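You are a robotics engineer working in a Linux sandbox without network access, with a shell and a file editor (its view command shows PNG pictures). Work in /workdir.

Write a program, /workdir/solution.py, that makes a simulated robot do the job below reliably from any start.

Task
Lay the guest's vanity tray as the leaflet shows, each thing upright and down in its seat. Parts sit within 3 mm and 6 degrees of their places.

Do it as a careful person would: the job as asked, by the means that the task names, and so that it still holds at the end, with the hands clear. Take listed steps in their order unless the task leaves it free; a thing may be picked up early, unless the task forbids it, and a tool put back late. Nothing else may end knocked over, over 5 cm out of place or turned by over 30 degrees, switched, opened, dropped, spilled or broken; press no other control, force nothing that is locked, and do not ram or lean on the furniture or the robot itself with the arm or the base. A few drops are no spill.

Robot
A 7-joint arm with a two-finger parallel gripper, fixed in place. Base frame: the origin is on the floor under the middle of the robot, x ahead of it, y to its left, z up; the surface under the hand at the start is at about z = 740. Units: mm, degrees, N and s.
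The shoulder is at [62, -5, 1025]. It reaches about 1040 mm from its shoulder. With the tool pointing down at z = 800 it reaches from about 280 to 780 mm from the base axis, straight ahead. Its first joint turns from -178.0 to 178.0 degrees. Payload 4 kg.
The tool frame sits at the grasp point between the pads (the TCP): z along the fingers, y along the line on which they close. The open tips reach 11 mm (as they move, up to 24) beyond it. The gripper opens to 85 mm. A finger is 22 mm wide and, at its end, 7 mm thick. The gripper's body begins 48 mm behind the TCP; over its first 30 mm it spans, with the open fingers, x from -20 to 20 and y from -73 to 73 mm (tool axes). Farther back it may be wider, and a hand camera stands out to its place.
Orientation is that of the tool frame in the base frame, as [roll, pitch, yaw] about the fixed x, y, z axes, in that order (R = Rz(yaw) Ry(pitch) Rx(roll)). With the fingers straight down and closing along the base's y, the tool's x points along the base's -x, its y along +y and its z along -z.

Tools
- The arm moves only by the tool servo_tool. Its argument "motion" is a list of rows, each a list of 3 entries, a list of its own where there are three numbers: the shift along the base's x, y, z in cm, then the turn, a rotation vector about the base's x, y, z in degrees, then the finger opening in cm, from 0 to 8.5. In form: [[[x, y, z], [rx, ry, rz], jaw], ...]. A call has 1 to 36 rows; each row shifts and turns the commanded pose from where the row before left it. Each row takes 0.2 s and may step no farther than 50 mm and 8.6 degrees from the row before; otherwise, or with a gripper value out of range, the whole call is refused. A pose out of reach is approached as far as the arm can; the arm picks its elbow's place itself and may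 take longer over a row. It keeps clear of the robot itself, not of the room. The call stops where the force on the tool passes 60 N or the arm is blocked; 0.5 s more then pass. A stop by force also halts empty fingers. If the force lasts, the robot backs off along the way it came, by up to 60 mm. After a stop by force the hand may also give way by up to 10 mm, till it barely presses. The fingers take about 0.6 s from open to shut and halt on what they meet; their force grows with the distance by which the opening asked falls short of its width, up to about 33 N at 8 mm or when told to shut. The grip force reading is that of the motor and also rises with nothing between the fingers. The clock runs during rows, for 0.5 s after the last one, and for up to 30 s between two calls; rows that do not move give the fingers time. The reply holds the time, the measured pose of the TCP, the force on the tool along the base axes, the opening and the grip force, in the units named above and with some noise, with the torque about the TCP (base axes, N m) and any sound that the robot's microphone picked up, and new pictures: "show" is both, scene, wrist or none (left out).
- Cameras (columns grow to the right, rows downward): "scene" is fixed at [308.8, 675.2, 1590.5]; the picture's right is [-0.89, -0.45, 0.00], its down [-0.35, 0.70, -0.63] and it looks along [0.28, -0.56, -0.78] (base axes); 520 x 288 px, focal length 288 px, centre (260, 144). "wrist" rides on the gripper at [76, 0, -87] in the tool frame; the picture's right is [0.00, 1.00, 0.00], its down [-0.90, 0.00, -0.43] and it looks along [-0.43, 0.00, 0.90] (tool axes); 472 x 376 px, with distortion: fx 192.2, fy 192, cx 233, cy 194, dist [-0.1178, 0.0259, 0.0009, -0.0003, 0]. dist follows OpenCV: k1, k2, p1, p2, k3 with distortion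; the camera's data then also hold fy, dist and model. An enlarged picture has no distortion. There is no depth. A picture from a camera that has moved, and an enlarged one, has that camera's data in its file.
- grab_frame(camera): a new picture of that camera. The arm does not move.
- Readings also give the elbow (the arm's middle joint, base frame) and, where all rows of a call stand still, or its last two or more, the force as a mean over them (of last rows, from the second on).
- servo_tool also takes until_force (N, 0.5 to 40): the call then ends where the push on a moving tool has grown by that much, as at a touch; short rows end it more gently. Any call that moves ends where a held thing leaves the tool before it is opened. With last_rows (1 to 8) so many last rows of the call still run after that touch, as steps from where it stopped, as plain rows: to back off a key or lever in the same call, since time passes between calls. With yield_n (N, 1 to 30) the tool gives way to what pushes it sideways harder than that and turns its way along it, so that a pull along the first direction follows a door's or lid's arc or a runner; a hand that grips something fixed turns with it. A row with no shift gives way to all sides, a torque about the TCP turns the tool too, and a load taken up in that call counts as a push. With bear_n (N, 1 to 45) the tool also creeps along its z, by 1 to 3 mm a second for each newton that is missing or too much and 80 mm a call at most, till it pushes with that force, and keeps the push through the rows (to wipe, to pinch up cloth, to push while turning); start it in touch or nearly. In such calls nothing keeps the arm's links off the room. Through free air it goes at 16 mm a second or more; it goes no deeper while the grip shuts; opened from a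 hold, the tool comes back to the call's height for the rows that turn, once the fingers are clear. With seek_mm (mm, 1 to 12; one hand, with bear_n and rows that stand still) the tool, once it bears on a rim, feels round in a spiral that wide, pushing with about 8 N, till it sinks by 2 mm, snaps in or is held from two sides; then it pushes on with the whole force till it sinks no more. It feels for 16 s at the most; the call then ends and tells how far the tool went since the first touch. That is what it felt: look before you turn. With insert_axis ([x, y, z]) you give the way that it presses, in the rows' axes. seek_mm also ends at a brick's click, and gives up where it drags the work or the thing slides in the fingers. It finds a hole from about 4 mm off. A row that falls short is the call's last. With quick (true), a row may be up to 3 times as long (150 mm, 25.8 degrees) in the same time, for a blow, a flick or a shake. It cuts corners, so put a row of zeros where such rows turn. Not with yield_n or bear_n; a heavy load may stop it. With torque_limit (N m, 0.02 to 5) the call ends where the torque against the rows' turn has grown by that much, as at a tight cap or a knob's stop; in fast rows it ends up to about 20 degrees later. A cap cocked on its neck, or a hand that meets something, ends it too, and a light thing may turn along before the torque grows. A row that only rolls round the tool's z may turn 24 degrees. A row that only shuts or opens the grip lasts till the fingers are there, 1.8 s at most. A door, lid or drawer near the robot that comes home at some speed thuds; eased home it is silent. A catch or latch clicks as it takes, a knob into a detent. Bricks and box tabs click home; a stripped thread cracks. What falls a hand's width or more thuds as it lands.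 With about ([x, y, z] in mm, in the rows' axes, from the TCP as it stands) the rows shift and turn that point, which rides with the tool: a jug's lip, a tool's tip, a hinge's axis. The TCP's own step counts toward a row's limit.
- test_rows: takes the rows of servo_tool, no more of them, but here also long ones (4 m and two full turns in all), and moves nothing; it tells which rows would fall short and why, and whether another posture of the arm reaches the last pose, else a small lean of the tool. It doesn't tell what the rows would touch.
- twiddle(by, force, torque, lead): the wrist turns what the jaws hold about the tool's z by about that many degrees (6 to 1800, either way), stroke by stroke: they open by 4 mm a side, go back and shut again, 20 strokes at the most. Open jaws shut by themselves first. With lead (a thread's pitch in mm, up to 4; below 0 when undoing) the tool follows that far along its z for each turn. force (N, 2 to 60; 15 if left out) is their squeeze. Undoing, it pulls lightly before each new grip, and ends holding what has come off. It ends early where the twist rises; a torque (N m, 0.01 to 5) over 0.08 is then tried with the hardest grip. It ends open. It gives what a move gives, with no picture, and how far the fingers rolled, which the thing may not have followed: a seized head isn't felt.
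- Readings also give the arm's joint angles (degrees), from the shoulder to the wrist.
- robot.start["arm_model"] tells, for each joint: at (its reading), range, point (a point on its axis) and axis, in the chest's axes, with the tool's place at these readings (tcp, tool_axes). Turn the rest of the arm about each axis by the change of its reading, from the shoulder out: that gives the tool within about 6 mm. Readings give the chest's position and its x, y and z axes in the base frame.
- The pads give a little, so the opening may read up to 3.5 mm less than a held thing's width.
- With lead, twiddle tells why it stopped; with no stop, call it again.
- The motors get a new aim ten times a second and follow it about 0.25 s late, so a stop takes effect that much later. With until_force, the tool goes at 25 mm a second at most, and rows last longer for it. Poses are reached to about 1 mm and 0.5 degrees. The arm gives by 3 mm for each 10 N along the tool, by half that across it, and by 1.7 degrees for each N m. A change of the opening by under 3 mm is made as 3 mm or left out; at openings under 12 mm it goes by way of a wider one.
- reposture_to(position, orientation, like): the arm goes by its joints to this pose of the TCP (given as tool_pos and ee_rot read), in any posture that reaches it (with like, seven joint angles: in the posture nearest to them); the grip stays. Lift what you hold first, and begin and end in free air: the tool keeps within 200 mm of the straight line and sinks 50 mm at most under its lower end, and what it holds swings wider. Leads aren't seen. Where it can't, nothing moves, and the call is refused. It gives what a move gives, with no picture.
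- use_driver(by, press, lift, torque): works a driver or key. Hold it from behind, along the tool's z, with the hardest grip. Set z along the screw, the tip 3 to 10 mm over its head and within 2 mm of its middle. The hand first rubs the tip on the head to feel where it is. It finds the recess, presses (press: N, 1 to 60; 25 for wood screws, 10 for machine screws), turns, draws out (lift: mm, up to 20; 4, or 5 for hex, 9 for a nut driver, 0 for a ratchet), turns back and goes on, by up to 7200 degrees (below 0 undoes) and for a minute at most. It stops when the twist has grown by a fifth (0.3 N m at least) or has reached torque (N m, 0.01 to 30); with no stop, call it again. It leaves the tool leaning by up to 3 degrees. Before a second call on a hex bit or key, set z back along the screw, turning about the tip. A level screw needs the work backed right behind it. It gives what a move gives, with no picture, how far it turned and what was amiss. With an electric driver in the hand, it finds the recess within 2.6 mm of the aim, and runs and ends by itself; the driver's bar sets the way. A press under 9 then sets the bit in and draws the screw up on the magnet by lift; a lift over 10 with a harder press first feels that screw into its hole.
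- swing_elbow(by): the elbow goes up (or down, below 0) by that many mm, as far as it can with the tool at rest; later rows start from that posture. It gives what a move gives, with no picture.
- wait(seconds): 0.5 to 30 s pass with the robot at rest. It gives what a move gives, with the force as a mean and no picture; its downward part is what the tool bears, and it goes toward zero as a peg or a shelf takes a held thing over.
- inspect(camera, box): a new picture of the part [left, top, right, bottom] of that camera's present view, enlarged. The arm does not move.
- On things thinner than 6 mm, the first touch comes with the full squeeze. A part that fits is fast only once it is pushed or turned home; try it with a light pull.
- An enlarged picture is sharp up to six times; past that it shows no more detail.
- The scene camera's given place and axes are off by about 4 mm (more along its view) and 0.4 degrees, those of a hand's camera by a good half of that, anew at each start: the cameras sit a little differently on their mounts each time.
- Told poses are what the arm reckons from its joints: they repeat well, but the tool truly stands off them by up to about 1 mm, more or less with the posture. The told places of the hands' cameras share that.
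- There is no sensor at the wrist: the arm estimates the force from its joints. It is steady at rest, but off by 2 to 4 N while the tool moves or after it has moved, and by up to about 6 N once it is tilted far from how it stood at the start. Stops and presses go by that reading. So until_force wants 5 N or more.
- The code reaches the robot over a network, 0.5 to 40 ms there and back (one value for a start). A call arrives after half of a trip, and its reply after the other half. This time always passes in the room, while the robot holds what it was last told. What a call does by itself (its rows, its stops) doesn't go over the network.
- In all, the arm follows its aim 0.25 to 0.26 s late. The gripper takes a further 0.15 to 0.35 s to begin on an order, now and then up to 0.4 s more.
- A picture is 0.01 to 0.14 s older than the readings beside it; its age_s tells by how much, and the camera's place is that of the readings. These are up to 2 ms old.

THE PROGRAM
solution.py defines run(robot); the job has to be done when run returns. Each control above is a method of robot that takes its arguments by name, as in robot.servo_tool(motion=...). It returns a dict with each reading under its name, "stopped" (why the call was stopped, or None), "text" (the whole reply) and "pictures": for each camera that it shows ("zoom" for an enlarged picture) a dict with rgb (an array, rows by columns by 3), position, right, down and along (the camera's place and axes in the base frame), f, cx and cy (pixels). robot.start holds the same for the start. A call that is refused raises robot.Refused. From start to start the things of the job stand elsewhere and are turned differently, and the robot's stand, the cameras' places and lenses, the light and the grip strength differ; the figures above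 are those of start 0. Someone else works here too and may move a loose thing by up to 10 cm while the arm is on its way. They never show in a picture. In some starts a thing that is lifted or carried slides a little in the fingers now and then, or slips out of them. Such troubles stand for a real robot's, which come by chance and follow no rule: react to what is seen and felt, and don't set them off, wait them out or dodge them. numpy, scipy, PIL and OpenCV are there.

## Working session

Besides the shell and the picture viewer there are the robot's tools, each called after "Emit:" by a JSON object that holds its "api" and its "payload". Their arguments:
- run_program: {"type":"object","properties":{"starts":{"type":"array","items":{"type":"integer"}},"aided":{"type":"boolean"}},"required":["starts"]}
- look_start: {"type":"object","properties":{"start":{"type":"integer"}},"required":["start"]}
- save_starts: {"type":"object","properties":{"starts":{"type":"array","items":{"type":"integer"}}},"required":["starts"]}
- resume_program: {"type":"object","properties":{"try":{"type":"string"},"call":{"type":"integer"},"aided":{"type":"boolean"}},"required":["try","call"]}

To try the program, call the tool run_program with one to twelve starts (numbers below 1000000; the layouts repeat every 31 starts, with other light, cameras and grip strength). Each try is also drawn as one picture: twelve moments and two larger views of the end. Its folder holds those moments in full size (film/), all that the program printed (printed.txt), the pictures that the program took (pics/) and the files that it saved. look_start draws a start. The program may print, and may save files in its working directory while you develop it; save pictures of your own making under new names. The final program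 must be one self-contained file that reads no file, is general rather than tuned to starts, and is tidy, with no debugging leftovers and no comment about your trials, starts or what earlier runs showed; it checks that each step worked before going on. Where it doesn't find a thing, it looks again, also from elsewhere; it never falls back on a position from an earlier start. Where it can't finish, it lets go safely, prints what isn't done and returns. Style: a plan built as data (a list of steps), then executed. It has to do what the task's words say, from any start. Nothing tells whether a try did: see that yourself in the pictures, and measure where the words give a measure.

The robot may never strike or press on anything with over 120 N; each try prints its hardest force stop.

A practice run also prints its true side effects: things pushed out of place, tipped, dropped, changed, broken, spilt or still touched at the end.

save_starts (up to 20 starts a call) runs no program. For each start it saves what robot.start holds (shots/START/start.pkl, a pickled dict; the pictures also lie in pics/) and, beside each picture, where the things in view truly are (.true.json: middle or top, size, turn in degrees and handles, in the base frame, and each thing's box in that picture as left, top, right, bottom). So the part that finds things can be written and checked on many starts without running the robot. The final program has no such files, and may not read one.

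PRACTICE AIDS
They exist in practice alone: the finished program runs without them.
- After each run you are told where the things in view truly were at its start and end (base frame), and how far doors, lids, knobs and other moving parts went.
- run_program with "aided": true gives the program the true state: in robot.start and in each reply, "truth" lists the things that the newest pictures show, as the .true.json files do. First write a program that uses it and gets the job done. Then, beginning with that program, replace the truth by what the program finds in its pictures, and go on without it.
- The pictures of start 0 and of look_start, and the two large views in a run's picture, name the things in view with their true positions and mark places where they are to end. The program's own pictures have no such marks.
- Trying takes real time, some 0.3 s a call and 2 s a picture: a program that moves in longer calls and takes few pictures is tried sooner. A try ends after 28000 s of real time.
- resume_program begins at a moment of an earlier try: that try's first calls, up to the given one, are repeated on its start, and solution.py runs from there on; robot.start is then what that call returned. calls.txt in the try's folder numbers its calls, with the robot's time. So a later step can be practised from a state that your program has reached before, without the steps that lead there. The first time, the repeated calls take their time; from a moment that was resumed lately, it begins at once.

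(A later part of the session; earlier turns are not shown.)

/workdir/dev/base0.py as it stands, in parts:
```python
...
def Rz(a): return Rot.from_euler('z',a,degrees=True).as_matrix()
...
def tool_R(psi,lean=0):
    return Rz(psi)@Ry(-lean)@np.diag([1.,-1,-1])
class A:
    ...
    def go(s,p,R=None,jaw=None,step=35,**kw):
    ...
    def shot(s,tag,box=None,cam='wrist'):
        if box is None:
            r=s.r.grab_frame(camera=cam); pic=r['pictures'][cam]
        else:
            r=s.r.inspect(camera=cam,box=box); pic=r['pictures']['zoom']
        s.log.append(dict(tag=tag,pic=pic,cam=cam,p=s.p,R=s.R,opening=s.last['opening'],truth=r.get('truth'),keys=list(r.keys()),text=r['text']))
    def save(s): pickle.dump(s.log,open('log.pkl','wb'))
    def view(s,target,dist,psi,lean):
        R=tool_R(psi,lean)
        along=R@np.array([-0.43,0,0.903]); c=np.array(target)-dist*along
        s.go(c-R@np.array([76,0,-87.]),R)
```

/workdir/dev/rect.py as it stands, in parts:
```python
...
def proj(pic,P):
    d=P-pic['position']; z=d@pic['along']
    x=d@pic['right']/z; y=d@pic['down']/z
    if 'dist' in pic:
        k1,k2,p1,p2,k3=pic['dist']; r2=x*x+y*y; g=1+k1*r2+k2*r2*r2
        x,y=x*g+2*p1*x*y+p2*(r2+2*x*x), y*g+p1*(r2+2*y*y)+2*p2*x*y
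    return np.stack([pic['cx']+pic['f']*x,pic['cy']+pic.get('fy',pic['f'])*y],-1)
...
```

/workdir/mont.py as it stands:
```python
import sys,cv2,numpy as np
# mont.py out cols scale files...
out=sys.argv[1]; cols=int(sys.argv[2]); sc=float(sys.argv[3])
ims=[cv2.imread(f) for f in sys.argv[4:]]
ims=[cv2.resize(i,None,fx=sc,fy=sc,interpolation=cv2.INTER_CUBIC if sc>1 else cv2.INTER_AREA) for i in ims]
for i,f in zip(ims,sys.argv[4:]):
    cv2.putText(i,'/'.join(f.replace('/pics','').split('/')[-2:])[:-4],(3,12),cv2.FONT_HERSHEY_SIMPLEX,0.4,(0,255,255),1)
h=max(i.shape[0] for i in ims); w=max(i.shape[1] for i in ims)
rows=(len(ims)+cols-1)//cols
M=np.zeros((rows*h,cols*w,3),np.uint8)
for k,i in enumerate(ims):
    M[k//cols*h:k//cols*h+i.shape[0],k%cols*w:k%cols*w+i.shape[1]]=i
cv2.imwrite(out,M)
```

View /workdir/v/a.png

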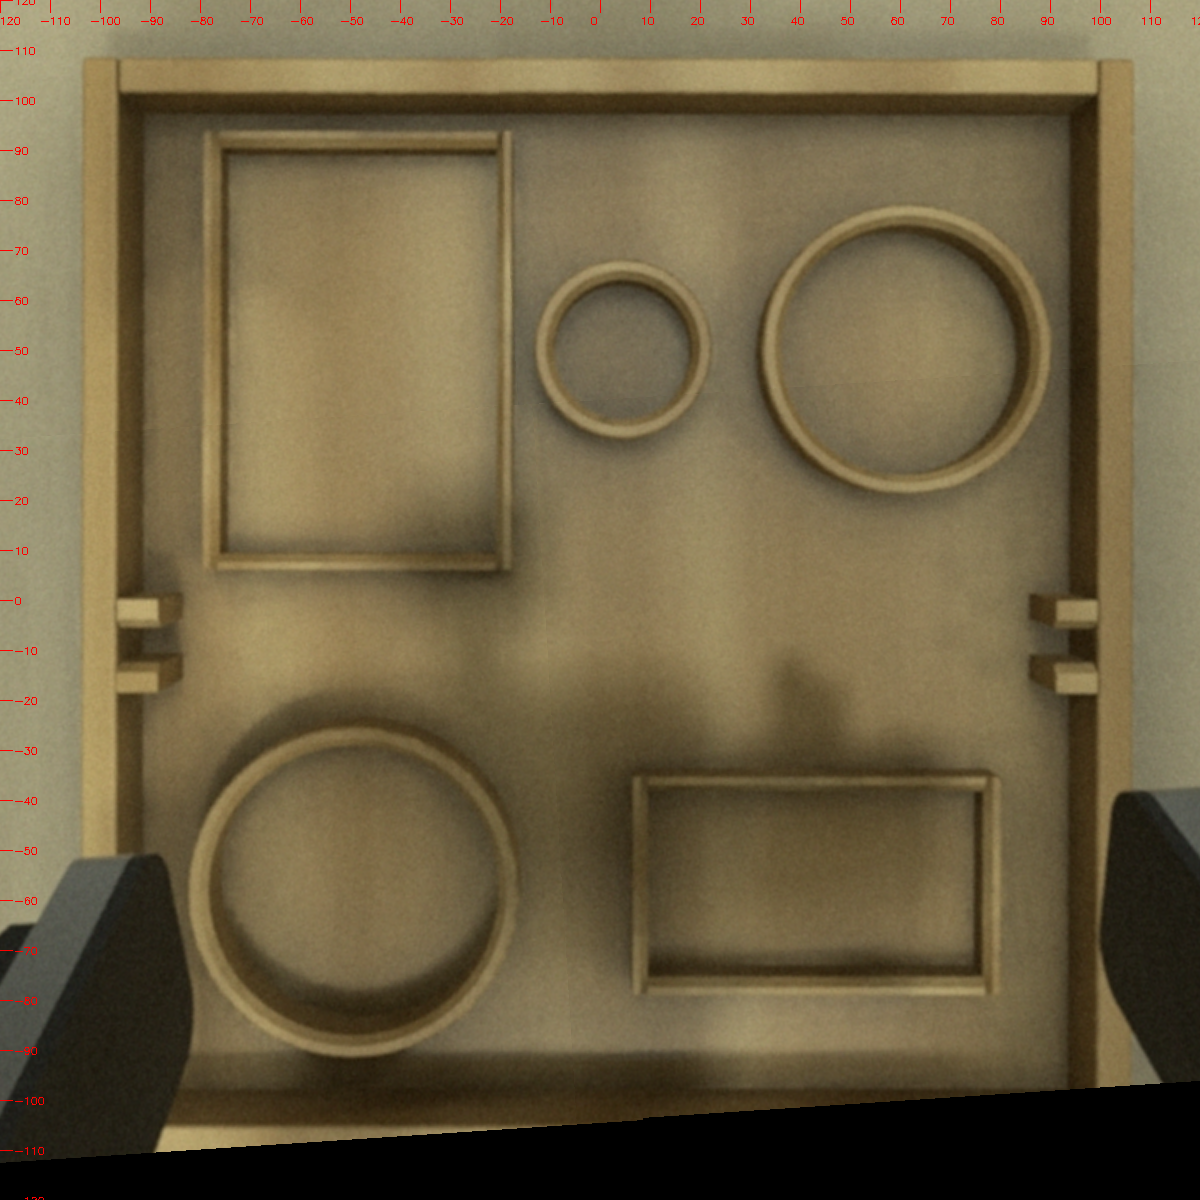

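View /workdir/v/b.png

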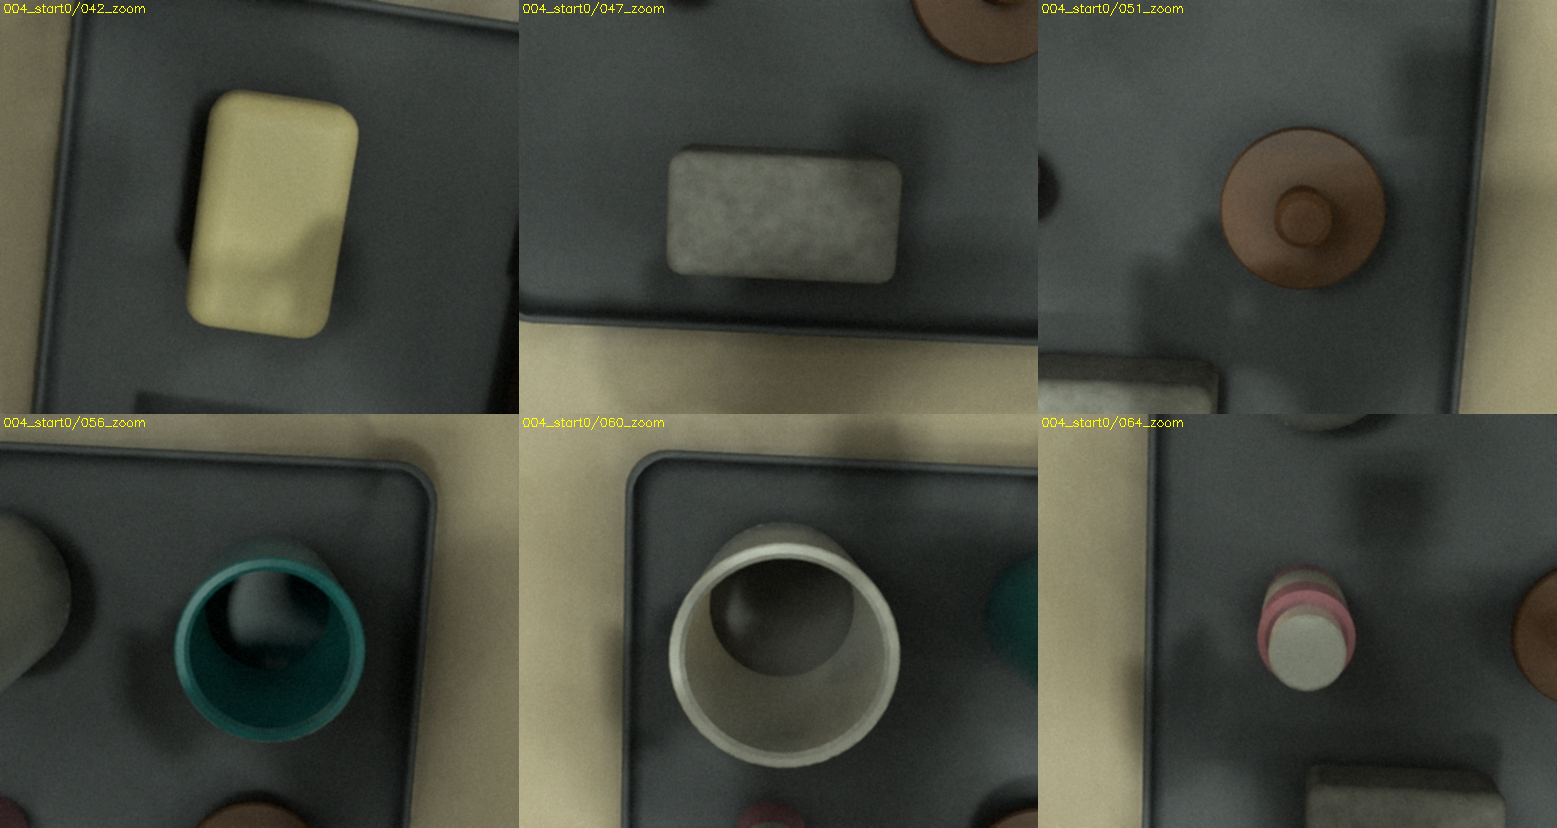

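```bash
cd /workdir; cat > dev/geo.py <<'EOF'
import cv2
import numpy as np
from scipy.spatial.transform import Rotation

UP = np.array([0.0, 0.0, 1.0])


def unit(v):
    return v / np.maximum(np.linalg.norm(v, axis=-1, keepdims=True), 1e-9)


def turn(*rotvec):
    return Rotation.from_rotvec(rotvec, degrees=True).as_matrix()


def rotvec(matrix):
    return Rotation.from_matrix(matrix).as_rotvec(degrees=True)


def pose(place=(0, 0, 0), axes=None):
    out = np.eye(4)
    out[:3, 3] = place
    if axes is not None:
        out[:3, :3] = axes
    return out


def flat(x, y, z, yaw=0.0):
    return pose((x, y, z), turn(0, 0, yaw))


def inverse(p):
    return pose(-p[:3, :3].T @ p[:3, 3], p[:3, :3].T)


def carry(p, points):
    return np.asarray(points, float) @ p[:3, :3].T + p[:3, 3]


def shifted(p, by):
    return pose(p[:3, 3] + by, p[:3, :3])


def yaw_of(p):
    return np.degrees(np.arctan2(p[1, 0], p[0, 0]))


def wrap(angle, period=360.0):
    return (angle + period / 2) % period - period / 2


class Solid:
    """An upright prism. An outline is a radius or a pair of half sides; `hole` makes it hollow."""

    def __init__(self, outline, z0, z1, hole=None, at=(0, 0), rounding=0.0):
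        self.outline, self.hole, self.z0, self.z1 = outline, hole, z0, z1
        self.at = np.array([at[0], at[1], 0.0])
        self.rounding = rounding

    @staticmethod
    def ring(outline, step):
        """Points along an outline and their outward normals."""
        if np.isscalar(outline):
            count = 4 * int(np.ceil(1.6 * outline / step))
            angle = (np.arange(count) + 0.5) * 2 * np.pi / count
            normal = np.stack([np.cos(angle), np.sin(angle), 0 * angle], 1)
            return outline * normal, normal
        points, normals = [], []
        for axis in (0, 1):
            count = int(np.ceil(2 * outline[1 - axis] / step))
            for side in (-1, 1):
                p, n = np.zeros((count, 3)), np.zeros((count, 3))
                p[:, 1 - axis] = ((2 * np.arange(count) + 1) / count - 1) * max(outline[1 - axis] - 1, 0.5)
                p[:, axis], n[:, axis] = side * outline[axis], side
                points.append(p)
                normals.append(n)
        return np.vstack(points), np.vstack(normals)

    def edges(self, eye, step):
        """Points on the edges and contours as seen from eye, their tangents and outward directions."""
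        eye = eye - self.at
        r = self.rounding
        found = []
        for outline, sign in ((self.outline, 1), (self.hole, -1)):
            if outline is None:
                continue
            core = np.subtract(outline, sign * r)
            points, normals = self.ring(core, step)
            for z, cap in ((self.z1 - r, UP), (self.z0 + r, -UP)):
                found.append((points + z * UP, sign * normals, np.tile(cap, (len(points), 1))))
        heights = np.linspace(self.z0 + r, self.z1 - r, int((self.z1 - self.z0) / step) + 2)[1:-1, None] * UP
        core = np.subtract(self.outline, r)
        if np.isscalar(core):
            bearing = np.arctan2(eye[1], eye[0])
            spread = np.arccos(min(self.outline / max(np.hypot(eye[0], eye[1]), 1e-6), 1.0))
            for side in (-1, 1):
                a = bearing + side * spread
                faces = [np.array([np.cos(a + d), np.sin(a + d), 0]) for d in (0, -0.3, 0.3)]
                found.append((core * faces[0] + heights, *(np.tile(f, (len(heights), 1)) for f in faces[1:])))
        else:
            for sx, sy in ((1, 1), (1, -1), (-1, 1), (-1, -1)):
                faces = ([sx, 0.0, 0], [0, sy, 0.0])
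                found.append(([sx * core[0], sy * core[1], 0] + heights, *(np.tile(f, (len(heights), 1)) for f in faces)))
        points, first, second = (np.vstack(column) for column in zip(*found))
        tangent, outward = unit(np.cross(first, second)), unit(first + second)
        sight = unit(eye - points)
        contour = np.sum(first * sight, 1) * np.sum(second * sight, 1) < 0
        across = unit(np.cross(tangent, sight))
        across *= np.sign(np.sum(across * outward, 1, keepdims=True))
        outward = np.where(contour[:, None], across, outward)
        points = points + r * np.where(contour[:, None], outward, outward * 1.2)
        return points + self.at, tangent, outward, contour

    @staticmethod
    def span(outline, origin, rays):
        """Where rays enter and leave an endless prism."""
        if np.isscalar(outline):
            a = np.maximum(np.sum(rays[:, :2] ** 2, 1), 1e-9)
            b = rays[:, :2] @ origin[:2]
            square = b * b - a * (origin[:2] @ origin[:2] - outline ** 2)
            root = np.sqrt(np.maximum(square, 0))
            return (-b - root) / a, (-b + root) / a
        low = (-np.array(outline) - origin[:2]) / rays[:, :2]
        high = (np.array(outline) - origin[:2]) / rays[:, :2]
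        return np.minimum(low, high).max(1), np.maximum(low, high).min(1)

    def hides(self, eye, points, grow=0.0):
        """Which points lie behind this solid, grown by `grow`, as seen from eye."""
        rays = points - eye
        rays = np.where(np.abs(rays) < 1e-6, 1e-6, rays)
        origin = eye - self.at
        low, high = (self.z0 - grow - origin[2]) / rays[:, 2], (self.z1 + grow - origin[2]) / rays[:, 2]
        enter, leave = self.span(np.add(self.outline, grow), origin, rays)
        enter = np.maximum(np.maximum(enter, np.minimum(low, high)), 0)
        leave = np.minimum(np.minimum(leave, np.maximum(low, high)), 1)
        hidden = leave > enter
        if self.hole is not None:
            hole_in, hole_out = self.span(np.subtract(self.hole, grow), origin, rays)
            hidden &= (hole_in > enter) | (hole_out < leave)
        return hidden
EOF
cat > dev/calib.py <<'EOF'
import sys; sys.path.insert(0,'/workdir/dev')
from geo import *
import pickle
from scipy.optimize import least_squares
def campose(pic):
    M=np.stack([pic['right'],pic['down'],pic['along']],1); U,_,V=np.linalg.svd(M)
    return pose(pic['position'],U@V)
def proj(pic,C,P,off=0.5):
    q=carry(inverse(C),P); return np.stack([pic['cx']+pic['f']*q[:,0]/q[:,2],pic['cy']+pic['f']*q[:,1]/q[:,2]],1)-off
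def measure(img,uv,n,L,sig):
    s=np.arange(-L-1,L+1.01,0.5); t=np.stack([-n[:,1],n[:,0]],1)
    prof=0
    for o in (-2,0,2):
        g=(uv[:,None]+s[None,:,None]*n[:,None]+o*t[:,None]).astype(np.float32)
        prof=prof+cv2.remap(img,g[...,0],g[...,1],cv2.INTER_LINEAR,borderMode=cv2.BORDER_REPLICATE)/3
    g=np.linalg.norm(prof[:,2:]-prof[:,:-2],axis=2); s=s[1:-1]
    pk=(g[:,1:-1]>=g[:,:-2])&(g[:,1:-1]>g[:,2:])
    sc=pk*g[:,1:-1]*np.exp(-.5*(s[1:-1]/sig)**2); k=sc.argmax(1)+1; i=np.arange(len(k))
    a,b,c=g[i,k-1],g[i,k],g[i,k+1]
    d=s[k]+.25*(a-c)/np.minimum(a-2*b+c,-1e-6)
    return d,b*(sc.max(1)>0)
def gripper(w):
    tip=24-13*(w/85)**2
    return [Solid((12,9),-30,tip+1,at=(0,s*(w/2+7))) for s in (-1,1)]+[Solid((21,75),-90,tip-38)]
def alledges(model,eye,step):
    E=[s.edges(eye,step) for s in model]
    return [np.concatenate(c) for c in zip(*E)]
def visible(model,eye,P,O,K):
    v=np.ones(len(P),bool)
    for s in model:
        v&=~s.hides(eye,P+0.3*O+0.35*unit(eye-P),-0.45*s.rounding)
    return v
def run(views,mk,x0,names,free,obj,iters=(4,3,2,1.5,1,1,1),step=3,draw=None,contour_only=False):
    x=dict(x0)
    def geom(x,v):
        C=campose(v['pic'])
        if v['cam']=='wrist': C=C@pose([x['c0'],x['c1'],x['c2']],turn(x['c3'],x['c4'],x['c5']))
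        g=v.get('g')
        if f'v{g}_0' in x: C=pose(C[:3,3]+[x[f'v{g}_{k}'] for k in range(3)],turn(*[x[f'v{g}_{k}']*.1 for k in range(3,6)])@C[:3,:3])
        O=flat(x['x'],x['y'],x['z'],x['yaw']); eye=carry(inverse(O),C[:3,3])
        return C,O,eye
    for v in views: v['img']=cv2.GaussianBlur(v['pic']['rgb'].astype(np.float32),(0,0),0.8)
    for sig in iters:
        D=[]; model=mk(x)
        for v in views:
            C,O,eye=geom(x,v); P,T,Ou,K=alledges(model,eye,step)
            vis=visible(model,eye,P,Ou,K)
            if contour_only: vis&=K
            W=carry(O,P); Ti=inverse(pose(v['p'],v['R']))
            for s in gripper(v['opening']): vis&=~s.hides(carry(Ti,C[:3,3]),carry(Ti,W),1.5)
            uv=proj(v['pic'],C,W,x['off']); t=unit(proj(v['pic'],C,carry(O,P+.1*T),x['off'])-uv); n=np.stack([t[:,1],-t[:,0]],1)
            h,w=v['img'].shape[:2]; vis&=(uv[:,0]>8)&(uv[:,0]<w-8)&(uv[:,1]>8)&(uv[:,1]<h-8)
            mm=np.linalg.norm(W-C[:3,3],axis=1)/v['pic']['f']
            if vis.sum()==0: continue
            sp=sig/np.median(mm[vis])*.6
            d,st=measure(v['img'],uv[vis],n[vis],int(2.5*sp)+2,sp)
            D.append((v,vis,uv[vis]+d[:,None]*n[vis],n[vis],np.clip((st-2)/8,0,1),mm[vis],uv[vis]))
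        def res(z):
            y=dict(x); y.update(zip(free,z)); m=mk(y); out=[]
            for v,vis,tg,n,w,mm,_ in D:
                C,O,eye=geom(y,v); P=alledges(m,eye,step)[0]
                if len(P)!=len(vis): raise RuntimeError('count')
                out.append(np.sum((proj(v['pic'],C,carry(O,P[vis]),y['off'])-tg)*n,1)*mm*w)
            out.append([(y[k]-x0[k])*(1.0 if k[0]=='v' else 0.02) for k in free])
            return np.concatenate(out)
        z=np.array([x[k] for k in free],float); r=res(z); J=[]
        for i in range(len(z)):
            try: J.append((res(z+1e-3*np.eye(len(z))[i])-r)/1e-3)
            except RuntimeError: J.append((r-res(z-1e-3*np.eye(len(z))[i]))/1e-3)
        J=np.array(J).T; dz=np.zeros(len(z))
        for _ in range(8):
            w=1/(1+((r+J@dz)/(.25*sig))**2); w[-len(z):]=1
            dz=-np.linalg.solve(J.T@(J*w[:,None])+1e-9*np.eye(len(z)),J.T@(w*r))
        x.update(zip(free,z+dz))
    print('median abs res',np.median(np.abs(r[r!=0])),len(r))
    print({k:round(float(x[k]),2) for k in free})
    if draw:
        for j,(v,vis,tg,n,w,mm,uv) in enumerate(D):
            im=cv2.resize(v['pic']['rgb'][:,:,::-1],None,fx=2,fy=2,interpolation=cv2.INTER_CUBIC)
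            for a,ww in zip(uv,w): cv2.circle(im,tuple(np.round((a+.5)*2-.5).astype(int)),1,(0,255,0) if ww>.3 else (0,0,255),-1)
            cv2.imwrite(f'/workdir/v/{draw}{j:02d}.png',im)
    return x
EOF
cat > dev/cal_tray.py <<'EOF'
from calib import *
L=pickle.load(open('/workdir/runs/004_start0/log.pkl','rb'))
views=[];g=-1
for v in L:
    if 'dist' in v['pic']: g+=1; continue
    v['g']=g
    if v['tag']=='tray': views.append(v)
def mk(x):
    f=x['fl']
    m=[Solid((102,107),0,22,(102-x['wall'],107-x['wall']))]
    m[0].z0=0
    m.append(Solid((101.9,106.9),0.01,f))
    m.append(Solid((102-x['wall']+3,107-x['wall']+3),f,21.99,(102-x['wall'],107-x['wall'])))
    for n in 'ljc': m.append(Solid(x[n+'o'],f,x[n+'h'],x[n+'i'],(x[n+'x'],x[n+'y'])))
    for n in 'rp': m.append(Solid((x[n+'a']+x[n+'t'],x[n+'b']+x[n+'t']),f,x[n+'h'],(x[n+'a'],x[n+'b']),(x[n+'x'],x[n+'y'])))
    for sx in (-1,1):
        for sy in (-1,1): m.append(Solid((x['dl'],x['dt']/2),f,x['dh'],at=(sx*(95-x['dl']),x['dy']+sy*(x['dg']+x['dt']/2))))
    return m
x0=dict(x=605,y=93,z=740,yaw=-94,off=.5,c0=0,c1=0,c2=0,c3=0,c4=0,c5=0,fl=6,wall=7,
 lx=3,ly=52,lo=17,li=14,lh=16,jx=59,jy=52,jo=28,ji=25,jh=16,cx=-50,cy=-56,co=32,ci=29,ch=16,
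 rx=-50,ry=52,ra=28,rb=41,rt=3,rh=12,px=42,py=-55,pa=34,pb=19,pt=3,ph=12,dl=4,dt=5,dh=22,dy=-7,dg=4)
x=run(views,mk,x0,None,['x','y','yaw','c0','c1','c2','c3','c4','c5'],None,iters=(4,3,2,1.5))
for g in range(4):
    for k in range(6): x[f'v{g}_{k}']=0
free=[k for k in x if k not in ('z',)]
x=run(views,mk,x,None,free,None,iters=(2,1.5,1.5,1,1,.8,.8),draw='t')
EOF
cd dev; time python3 cal_tray.py; cd ..; python3 mont.py v/a.png 2 0.85 v/t01.png v/t03.png v/t08.png v/t09.png
```

```text
median abs res 0.39015392820246964 14517
{'x': 604.9, 'y': 93.79, 'yaw': -94.13, 'c0': -2.93, 'c1': -1.13, 'c2': 0.22, 'c3': 0.09, 'c4': 0.17, 'c5': 0.03}
median abs res 0.17511175960952935 14644
{'x': 604.87, 'y': 93.85, 'yaw': -94.29, 'off': 0.23, 'c0': -2.34, 'c1': -1.8, 'c2': -1.03, 'c3': -0.19, 'c4': 0.06, 'c5': 0.16, 'fl': 7.06, 'wall': 6.53, 'lx': 2.97, 'ly': 51.26, 'lo': 17.19, 'li': 13.85, 'lh': 17.12, 'jx': 58.97, 'jy': 51.14, 'jo': 28.32, 'ji': 24.87, 'jh': 17.9, 'cx': -50.04, 'cy': -55.98, 'co': 32.24, 'ci': 28.82, 'ch': 17.65, 'rx': -50.23, 'ry': 51.17, 'ra': 27.66, 'rb': 40.74, 'rt': 3.25, 'rh': 14.49, 'px': 41.74, 'py': -55.5, 'pa': 34.1, 'pb': 19.18, 'pt': 2.0, 'ph': 13.49, 'dl': 3.85, 'dt': 5.6, 'dh': 22.37, 'dy': -6.93, 'dg': 3.43, 'v0_0': -0.02, 'v0_1': 0.05, 'v0_2': 0.02, 'v0_3': -0.22, 'v0_4': 0.39, 'v0_5': 0.25, 'v1_0': 0.1, 'v1_1': -0.02, 'v1_2': 0.34, 'v1_3': 0.05, 'v1_4': -0.06, 'v1_5': -0.35, 'v2_0': 0.0, 'v2_1': -0.07, 'v2_2': -0.26, 'v2_3': -0.06, 'v2_4': 0.47, 'v2_5': 0.17, 'v3_0': -0.08, 'v3_1': 0.04, 'v3_2': -0.03, 'v3_3': -0.01, 'v3_4': 0.21, 'v3_5': -0.08}
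real	0m39.497s
user	0m36.820s
sys	0m0.426s
```

View /workdir/v/a.png

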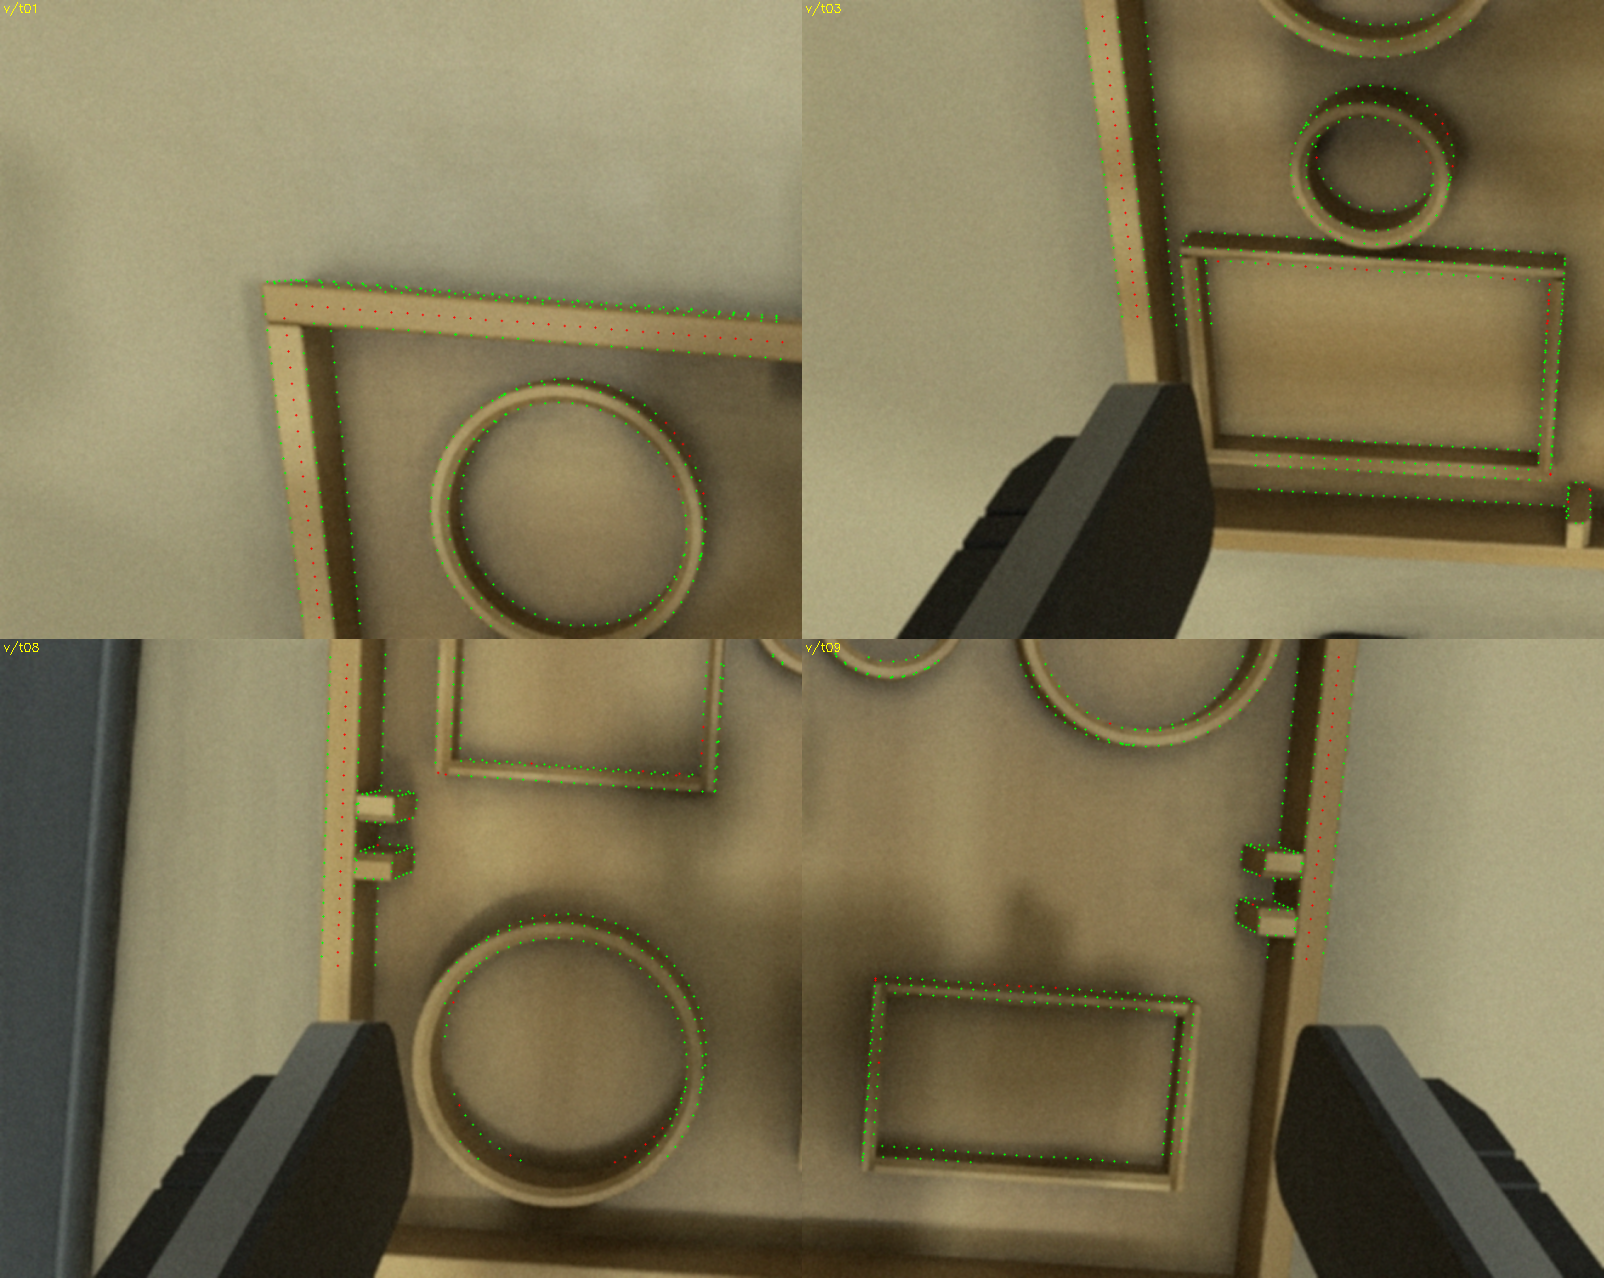

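```bash
cd /workdir; cat dev/base0.py - > solution.py <<'EOF'
def box_at(pic,P,half):
    d=np.array(P)-pic['position']; z=d@pic['along']; u=pic['cx']+pic['f']*(d@pic['right'])/z; v=pic['cy']+pic['f']*(d@pic['down'])/z
    r=half*pic['f']/z
    return [u-r,v-r,u+r,v+r]
def run(robot):
    a=A(robot)
    T={t['name']:t for t in robot.start['truth']}
    sg=np.sign(robot.start['joint angles'][6])
    c=np.array(T['vanity tray']['centre']); Ry_=Rz(T['vanity tray']['yaw'])
    sc=robot.start['pictures']['scene']
    for n in ('lotion miniature','jar stopper','cotton jar','rinsing cup','pumice stone','guest soap','soap rest'):
        a.shot('s '+n,box_at(sc,T[n]['centre'],55),'scene')
    a.go([500,c[1],1000],tool_R(sg*90))
    for psi in (sg*90,0,-sg*90):
        if psi==0: a.go([c[0]-60,c[1],950],tool_R(0,0))
        for loc in ((-50,52),(40,52),(-50,-50),(50,-40)):
            a.view(c+Ry_@[loc[0],loc[1],0],165,psi,8)
            a.go(a.p)
            a.shot('tray',[153,130,313,258])
        a.go(a.p+[0,0,60])
    # gripper from the side
    a.go([c[0],c[1]-20,900],tool_R(-90,0))
    for w in (85,60,48,36,26,16,6,0):
        a.go(a.p,jaw=w); a.go(a.p)
        a.shot('grip',box_at(sc,a.p+[0,0,40],100),'scene')
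        a.shot('grip',[0,0,472,376])
    # small steps
    a.go(c+Ry_@[-50,52,0]+[0,0,50],tool_R(-90,0))
    for d in ([0.3,0,0],[0.3,0,0],[0,0.5,0],[0,0,0],[-1,-1,0],[0,0,0]):
        r=robot.servo_tool(motion=[[list(np.array(d)/10),[0,0,0],0]]); print('step',d,r['tool_pos'],r['ee_rot'],r['force'],r['t'])
    r=robot.servo_tool(motion=[[[0,0,-.1],[0,0,0],0]]*36,until_force=6); print(r['text'])
    r=robot.wait(seconds=.5); print('wait',r['tool_pos'],r['force'])
    for k in range(5):
        r=robot.servo_tool(motion=[[[0,0,.1],[0,0,0],0],[[0,0,0],[0,0,0],0],[[0,0,0],[0,0,0],0]]); print('up',r['tool_pos'],r['force'])
    a.last=r
    a.go(a.p+[0,0,150],jaw=85)
    for n,psis in (('jar stopper',(-90,0)),('lotion miniature',(-90,0)),('pumice stone',(-90,0)),('cotton jar',(-90,0)),('rinsing cup',(-90,0)),('guest soap',(0,90)),('soap rest',(0,90)),('divider strip',(0,90))):
        c=np.array(T[n]['centre'])
        for psi in psis:
            a.go([a.p[0],a.p[1],930])
            R=tool_R(psi,-20 if psi else 12)
            al=R@np.array([-0.43,0,0.903]); p=c-240*al-R@np.array([76,0,-87.])
            a.go([p[0],p[1],930],R); a.go(p); a.go(a.p)
            a.shot(n,[178,150,288,238] if n!='divider strip' else [133,114,333,274])
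    a.save()
EOF
```

```text
(no output)
```

Emit:
{"api": "run_program", "payload": {"starts": [12], "aided": true}}

```text
start 12: the program ran to its end; ended at 170 s after 176 calls; force stops 0; side effects: none; picture: runs/005_start12/film.png
truly, at the start (base frame, mm): vanity tray middle [543.0, 135.0, 751.0], turned -88.0 degrees; divider strip middle [498.0, 335.0, 762.0], turned -169.0 degrees; soap rest middle [422.0, 411.0, 756.0], turned -79.0 degrees; guest soap middle [540.0, 435.0, 760.0], turned -79.0 degrees; lotion miniature middle [541.0, -86.0, 785.0], turned -86.0 degrees; cotton jar middle [633.0, -174.0, 780.0], turned -86.0 degrees; jar stopper middle [543.0, -180.0, 759.0], turned -86.0 degrees; pumice stone middle [469.0, -128.0, 758.0], turned -86.0 degrees; rinsing cup middle [626.0, -80.0, 786.0], turned -86.0 degrees; soap parts tray middle [488.0, 388.0, 748.0], turned -79.0 degrees
truly, at the end (base frame, mm): vanity tray middle [543.0, 135.0, 751.0], turned -88.0 degrees; divider strip middle [498.0, 335.0, 762.0], turned -169.0 degrees; soap rest middle [422.0, 411.0, 756.0], turned -79.0 degrees; guest soap middle [540.0, 435.0, 760.0], turned -79.0 degrees; lotion miniature middle [541.0, -86.0, 785.0], turned -86.0 degrees; cotton jar middle [633.0, -174.0, 780.0], turned -86.0 degrees; jar stopper middle [543.0, -180.0, 759.0], turned -86.0 degrees; pumice stone middle [469.0, -128.0, 758.0], turned -86.0 degrees; rinsing cup middle [626.0, -80.0, 786.0], turned -86.0 degrees; soap parts tray middle [488.0, 388.0, 748.0], turned -79.0 degrees; vanity tray leaflet middle [885.0, 191.0, 873.0], turned -73.0 degrees
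None 145.8
go [537.9 493.  890.8] -> [537.9, 492.9, 890.7] [173.1, 5.7, 51.0] [49.5, 75.4, 31.0, 1.6, -23.3, 108.5, 4.8] [-1.0, 0.1, -1.1] 84.8 None 146.6
go [537.9 492.9 930. ] -> [537.0, 492.1, 902.7] [173.4, 5.3, 51.1] [49.5, 74.1, 30.8, 2.5, -23.3, 108.7, 5.2] [-0.1, 0.2, -0.5] 84.8 None 147.7
go [421.6 411.  930. ] -> [421.5, 410.7, 930.1] [-179.9, -12.0, 0.0] [81.1, 38.3, 46.5, 86.0, -22.0, 58.0, -33.1] [-0.5, 0.3, -0.4] 84.8 None 150.5
go [421.6 411.  888.5] -> [421.9, 411.2, 888.0] [180.0, -11.9, 0.0] [80.6, 41.6, 45.4, 89.1, -25.1, 52.6, -31.2] [-2.1, 1.3, -0.9] 84.8 None 151.4
go [421.9 411.2 888. ] -> [421.8, 411.1, 888.7] [180.0, -12.0, 0.0] [80.6, 41.5, 45.4, 89.1, -25.1, 52.6, -31.2] [-2.0, 1.2, -0.9] 84.8 None 152.2
go [421.8 411.1 930. ] -> [422.3, 411.1, 929.6] [180.0, -12.0, 0.0] [81.2, 38.6, 46.9, 85.8, -22.4, 58.1, -32.7] [0.2, 0.6, 0.1] 84.8 None 153.2
go [422.  480.9 930. ] -> [422.5, 480.6, 929.5] [-179.8, 20.1, 90.3] [62.7, 63.4, 22.9, 26.3, -7.9, 108.0, 39.6] [-0.5, -0.3, -0.1] 84.8 None 156.5
go [422.  480.9 868.6] -> [421.4, 482.1, 868.4] [-179.8, 20.0, 90.1] [63.9, 64.9, 22.1, 34.6, -7.7, 98.6, 38.7] [-0.9, -0.4, 0.4] 84.8 None 157.4
go [421.4 482.1 868.4] -> [421.4, 481.8, 868.1] [-179.8, 20.0, 90.1] [63.9, 64.8, 22.1, 34.8, -7.7, 98.4, 38.8] [-0.6, -0.6, 0.1] 84.8 None 158.2
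go [421.4 481.8 930. ] -> [422.3, 481.3, 930.1] [-179.8, 19.9, 90.1] [62.5, 63.4, 21.8, 26.0, -7.1, 108.0, 39.1] [-0.1, -0.5, -0.8] 84.8 None 159.1
go [497.6 335.  930. ] -> [497.3, 335.2, 930.9] [179.9, -12.1, 0.0] [68.8, 37.2, 45.2, 87.1, -23.0, 56.0, -20.9] [-1.2, 2.1, 0.4] 84.8 None 162.4
go [497.6 335.  894.5] -> [498.5, 334.1, 894.0] [179.7, -12.1, 0.1] [67.5, 39.7, 43.1, 89.9, -24.7, 50.9, -19.7] [-0.8, -0.2, 0.4] 84.8 None 163.4
go [498.5 334.1 894. ] -> [498.3, 334.3, 894.3] [179.7, -12.1, 0.1] [67.6, 39.7, 43.1, 89.9, -24.7, 50.9, -19.7] [-0.8, -0.1, 0.3] 84.8 None 164.1
go [498.3 334.3 930. ] -> [497.3, 334.7, 930.4] [179.8, -12.1, 0.1] [69.0, 37.4, 45.7, 87.1, -23.3, 56.1, -20.5] [-0.9, 0.4, -1.1] 84.8 None 165.1
go [498.  404.9 930. ] -> [499.3, 404.4, 929.5] [-179.8, 20.2, 90.3] [55.5, 59.4, 23.5, 35.6, -5.0, 100.9, 49.3] [-0.6, 0.3, -1.2] 84.8 None 168.4
go [498.  404.9 874.6] -> [497.7, 406.1, 874.3] [-179.9, 20.2, 90.2] [56.3, 61.2, 22.6, 42.0, -5.0, 92.9, 48.0] [-0.4, 0.0, -0.6] 84.8 None 169.3
go [497.7 406.1 874.3] -> [497.8, 405.7, 874.6] [-179.9, 20.1, 90.2] [56.3, 61.1, 22.6, 42.2, -5.0, 92.8, 48.0] [-0.1, 0.0, -1.4] 84.8 None 170.1
```

```bash
cd /workdir; grep -v '^go' runs/005_start12/printed.txt | cut -c1-220; grep '^go' runs/005_start12/printed.txt | sed -n '3,12p' | cut -c1-170; python3 - <<'EOF'
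import pickle,cv2,numpy as np
L=pickle.load(open('runs/005_start12/log.pkl','rb'))
for i,v in enumerate(L):
    cv2.imwrite(f'v/L{i:02d}.png',v['pic']['rgb'][:,:,::-1])
print([(i,v['tag'],v['opening']) for i,v in enumerate(L)])
EOF
python3 mont.py v/a.png 3 1.1 v/L0[0-6].png v/L1[1-4].png;  python3 mont.py v/b.png 4 0.85 v/L19.png v/L23.png v/L27.png v/L33.png v/L20.png v/L24.png v/L28.png v/L34.png
```

```text
step [0.3, 0, 0] [593.8, 187.3, 800.5] [179.9, -0.2, -90.1] [-0.5, 0.8, 0.0] 54.1
step [0.3, 0, 0] [594.9, 187.6, 800.6] [179.9, -0.2, -90.1] [0.0, -0.3, 0.4] 54.9
step [0, 0.5, 0] [594.7, 187.5, 800.3] [179.9, -0.2, -90.1] [0.2, -0.1, 0.4] 55.6
step [0, 0, 0] [594.8, 187.5, 800.4] [179.9, -0.2, -90.1] [0.1, -0.1, 0.4] 56.3
step [-1, -1, 0] [593.7, 186.3, 800.6] [179.9, -0.2, -90.1] [-0.3, 0.3, -0.5] 57.8
step [0, 0, 0] [593.7, 186.3, 800.5] [179.9, -0.2, -90.1] [-0.3, 0.2, -0.6] 58.5
t: 66.1
tool_pos: [593.5, 186.4, 770.2]
ee_rot: [179.9, -0.2, -90.1]
force: [0.2, -0.2, -1.2]
ft_torque: [0.06, 0.06, 0.13]
opening: 0.0
grip_force: 25.7
joint angles: [40.3, 56.6, 40.2, 80.8, -39.7, 57.3, -81.2]
elbow: [334.2, 222.9, 1253.0]
joints allow a turn about the tool's z of: [110.0, -320.0]
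chest position: [-0.1, 0.0, 1024.6]
chest axes: [[1.0, 0.0, 0.0], [0.0, 1.0, 0.0], [0.0, 0.0, 1.0]]
stopped in row 35: the force on the tool changed by as much as was asked; the commanded pose now lies on the row's line, as far along as the tool got
wait [593.5, 186.3, 770.2] [0.2, -0.2, -1.2]
up [593.7, 186.5, 771.1] [1.0, -0.4, -0.4]
up [593.6, 186.4, 772.1] [-0.1, 0.1, -0.1]
up [593.8, 186.5, 773.1] [0.1, 0.7, -1.0]
up [593.6, 185.7, 774.0] [-0.1, 0.7, -2.5]
up [593.5, 186.7, 775.3] [-0.6, 0.0, -1.6]
go [594.  173.1 811.2] -> [594.2, 172.9, 811.4] [179.9, -7.9, 89.6] [12.7, 46.4, -1.7, 82.5, -8.4, 49.4, 81.2] [0.5, -0.3, -0.7] 85.1 None 6.1
go [596.4  83.2 811.7] -> [595.3, 83.5, 811.6] [179.9, -8.0, 90.1] [3.0, 45.1, -2.0, 85.5, -8.7, 49.1, 91.4] [-0.1, 0.1, -0.6] 85.1 None 7.3
go [595.3  83.5 811.6] -> [595.4, 83.3, 811.6] [179.9, -7.9, 90.1] [3.1, 45.1, -1.9, 85.5, -8.6, 49.1, 91.3] [-0.3, 0.0, -0.6] 85.1 None 8.0
go [491.3 169.6 811.7] -> [491.2, 169.9, 811.4] [179.8, -7.8, 90.2] [14.1, 36.8, -3.3, 104.3, -9.2, 36.9, 80.7] [0.0, 0.0, -0.4] 85.1 None 9.5
go [491.2 169.9 811.4] -> [491.6, 169.6, 811.2] [179.9, -7.9, 90.1] [14.0, 36.9, -3.3, 104.2, -9.2, 37.0, 80.8] [0.1, 0.2, -0.3] 85.1 None 10.3
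go [504.8  70.  811.7] -> [504.8, 69.7, 812.7] [179.9, -8.1, 90.2] [0.8, 36.4, -3.6, 104.9, -9.7, 38.6, 94.1] [-0.6, 0.5, -0.9] 85.1 None 11.5
go [504.8  69.7 812.7] -> [504.5, 70.1, 812.7] [179.9, -8.1, 90.2] [0.9, 36.4, -3.5, 105.0, -9.6, 38.6, 94.0] [-0.5, 0.6, -1.0] 85.1 None 12.2
go [504.5  70.1 872.7] -> [505.1, 70.3, 872.6] [-179.9, -8.1, 90.1] [0.9, 30.4, -3.4, 101.4, -8.5, 48.2, 91.9] [0.7, 0.2, -1.3] 85.1 None 13.2
go [483. 135. 950.] -> [483.5, 135.8, 950.6] [179.8, 0.0, -0.1] [34.2, 24.3, 23.5, 95.6, -10.5, 62.4, -7.7] [0.2, 0.6, -1.2] 85.1 None 16.4
go [579.6 186.8 811.7] -> [579.1, 186.3, 810.5] [179.9, -7.8, -0.1] [33.5, 43.5, 20.1, 91.6, -17.1, 40.5, -7.1] [-0.2, 0.7, 0.1] 85.1 None 18.1
[(0, 's lotion miniature', 85.1), (1, 's jar stopper', 85.1), (2, 's cotton jar', 85.1), (3, 's rinsing cup', 85.1), (4, 's pumice stone', 85.1), (5, 's guest soap', 85.1), (6, 's soap rest', 85.1), (7, 'tray', 85.1), (8, 'tray', 85.1), (9, 'tray', 85.1), (10, 'tray', 85.1), (11, 'tray', 85.1), (12, 'tray', 85.1), (13, 'tray', 85.1), (14, 'tray', 85.1), (15, 'tray', 85.1), (16, 'tray', 85.1), (17, 'tray', 85.1), (18, 'tray', 85.1), (19, 'grip', 85.1), (20, 'grip', 85.1), (21, 'grip', 59.9), (22, 'grip', 59.9), (23, 'grip', 47.9), (24, 'grip', 47.9), (25, 'grip', 36.1), (26, 'grip', 36.1), (27, 'grip', 26.0), (28, 'grip', 26.0), (29, 'grip', 16.0), (30, 'grip', 16.0), (31, 'grip', 6.4), (32, 'grip', 6.4), (33, 'grip', 0.0), (34, 'grip', 0.0), (35, 'jar stopper', 84.8), (36, 'jar stopper', 84.8), (37, 'lotion miniature', 84.8), (38, 'lotion miniature', 84.8), (39, 'pumice stone', 84.8), (40, 'pumice stone', 84.8), (41, 'cotton jar', 84.8), (42, 'cotton jar', 84.8), (43, 'rinsing cup', 84.8), (44, 'rinsing cup', 84.8), (45, 'guest soap', 84.8), (46, 'guest soap', 84.8), (47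, 'soap rest', 84.8), (48, 'soap rest', 84.8), (49, 'divider strip', 84.8), (50, 'divider strip', 84.8)]
```

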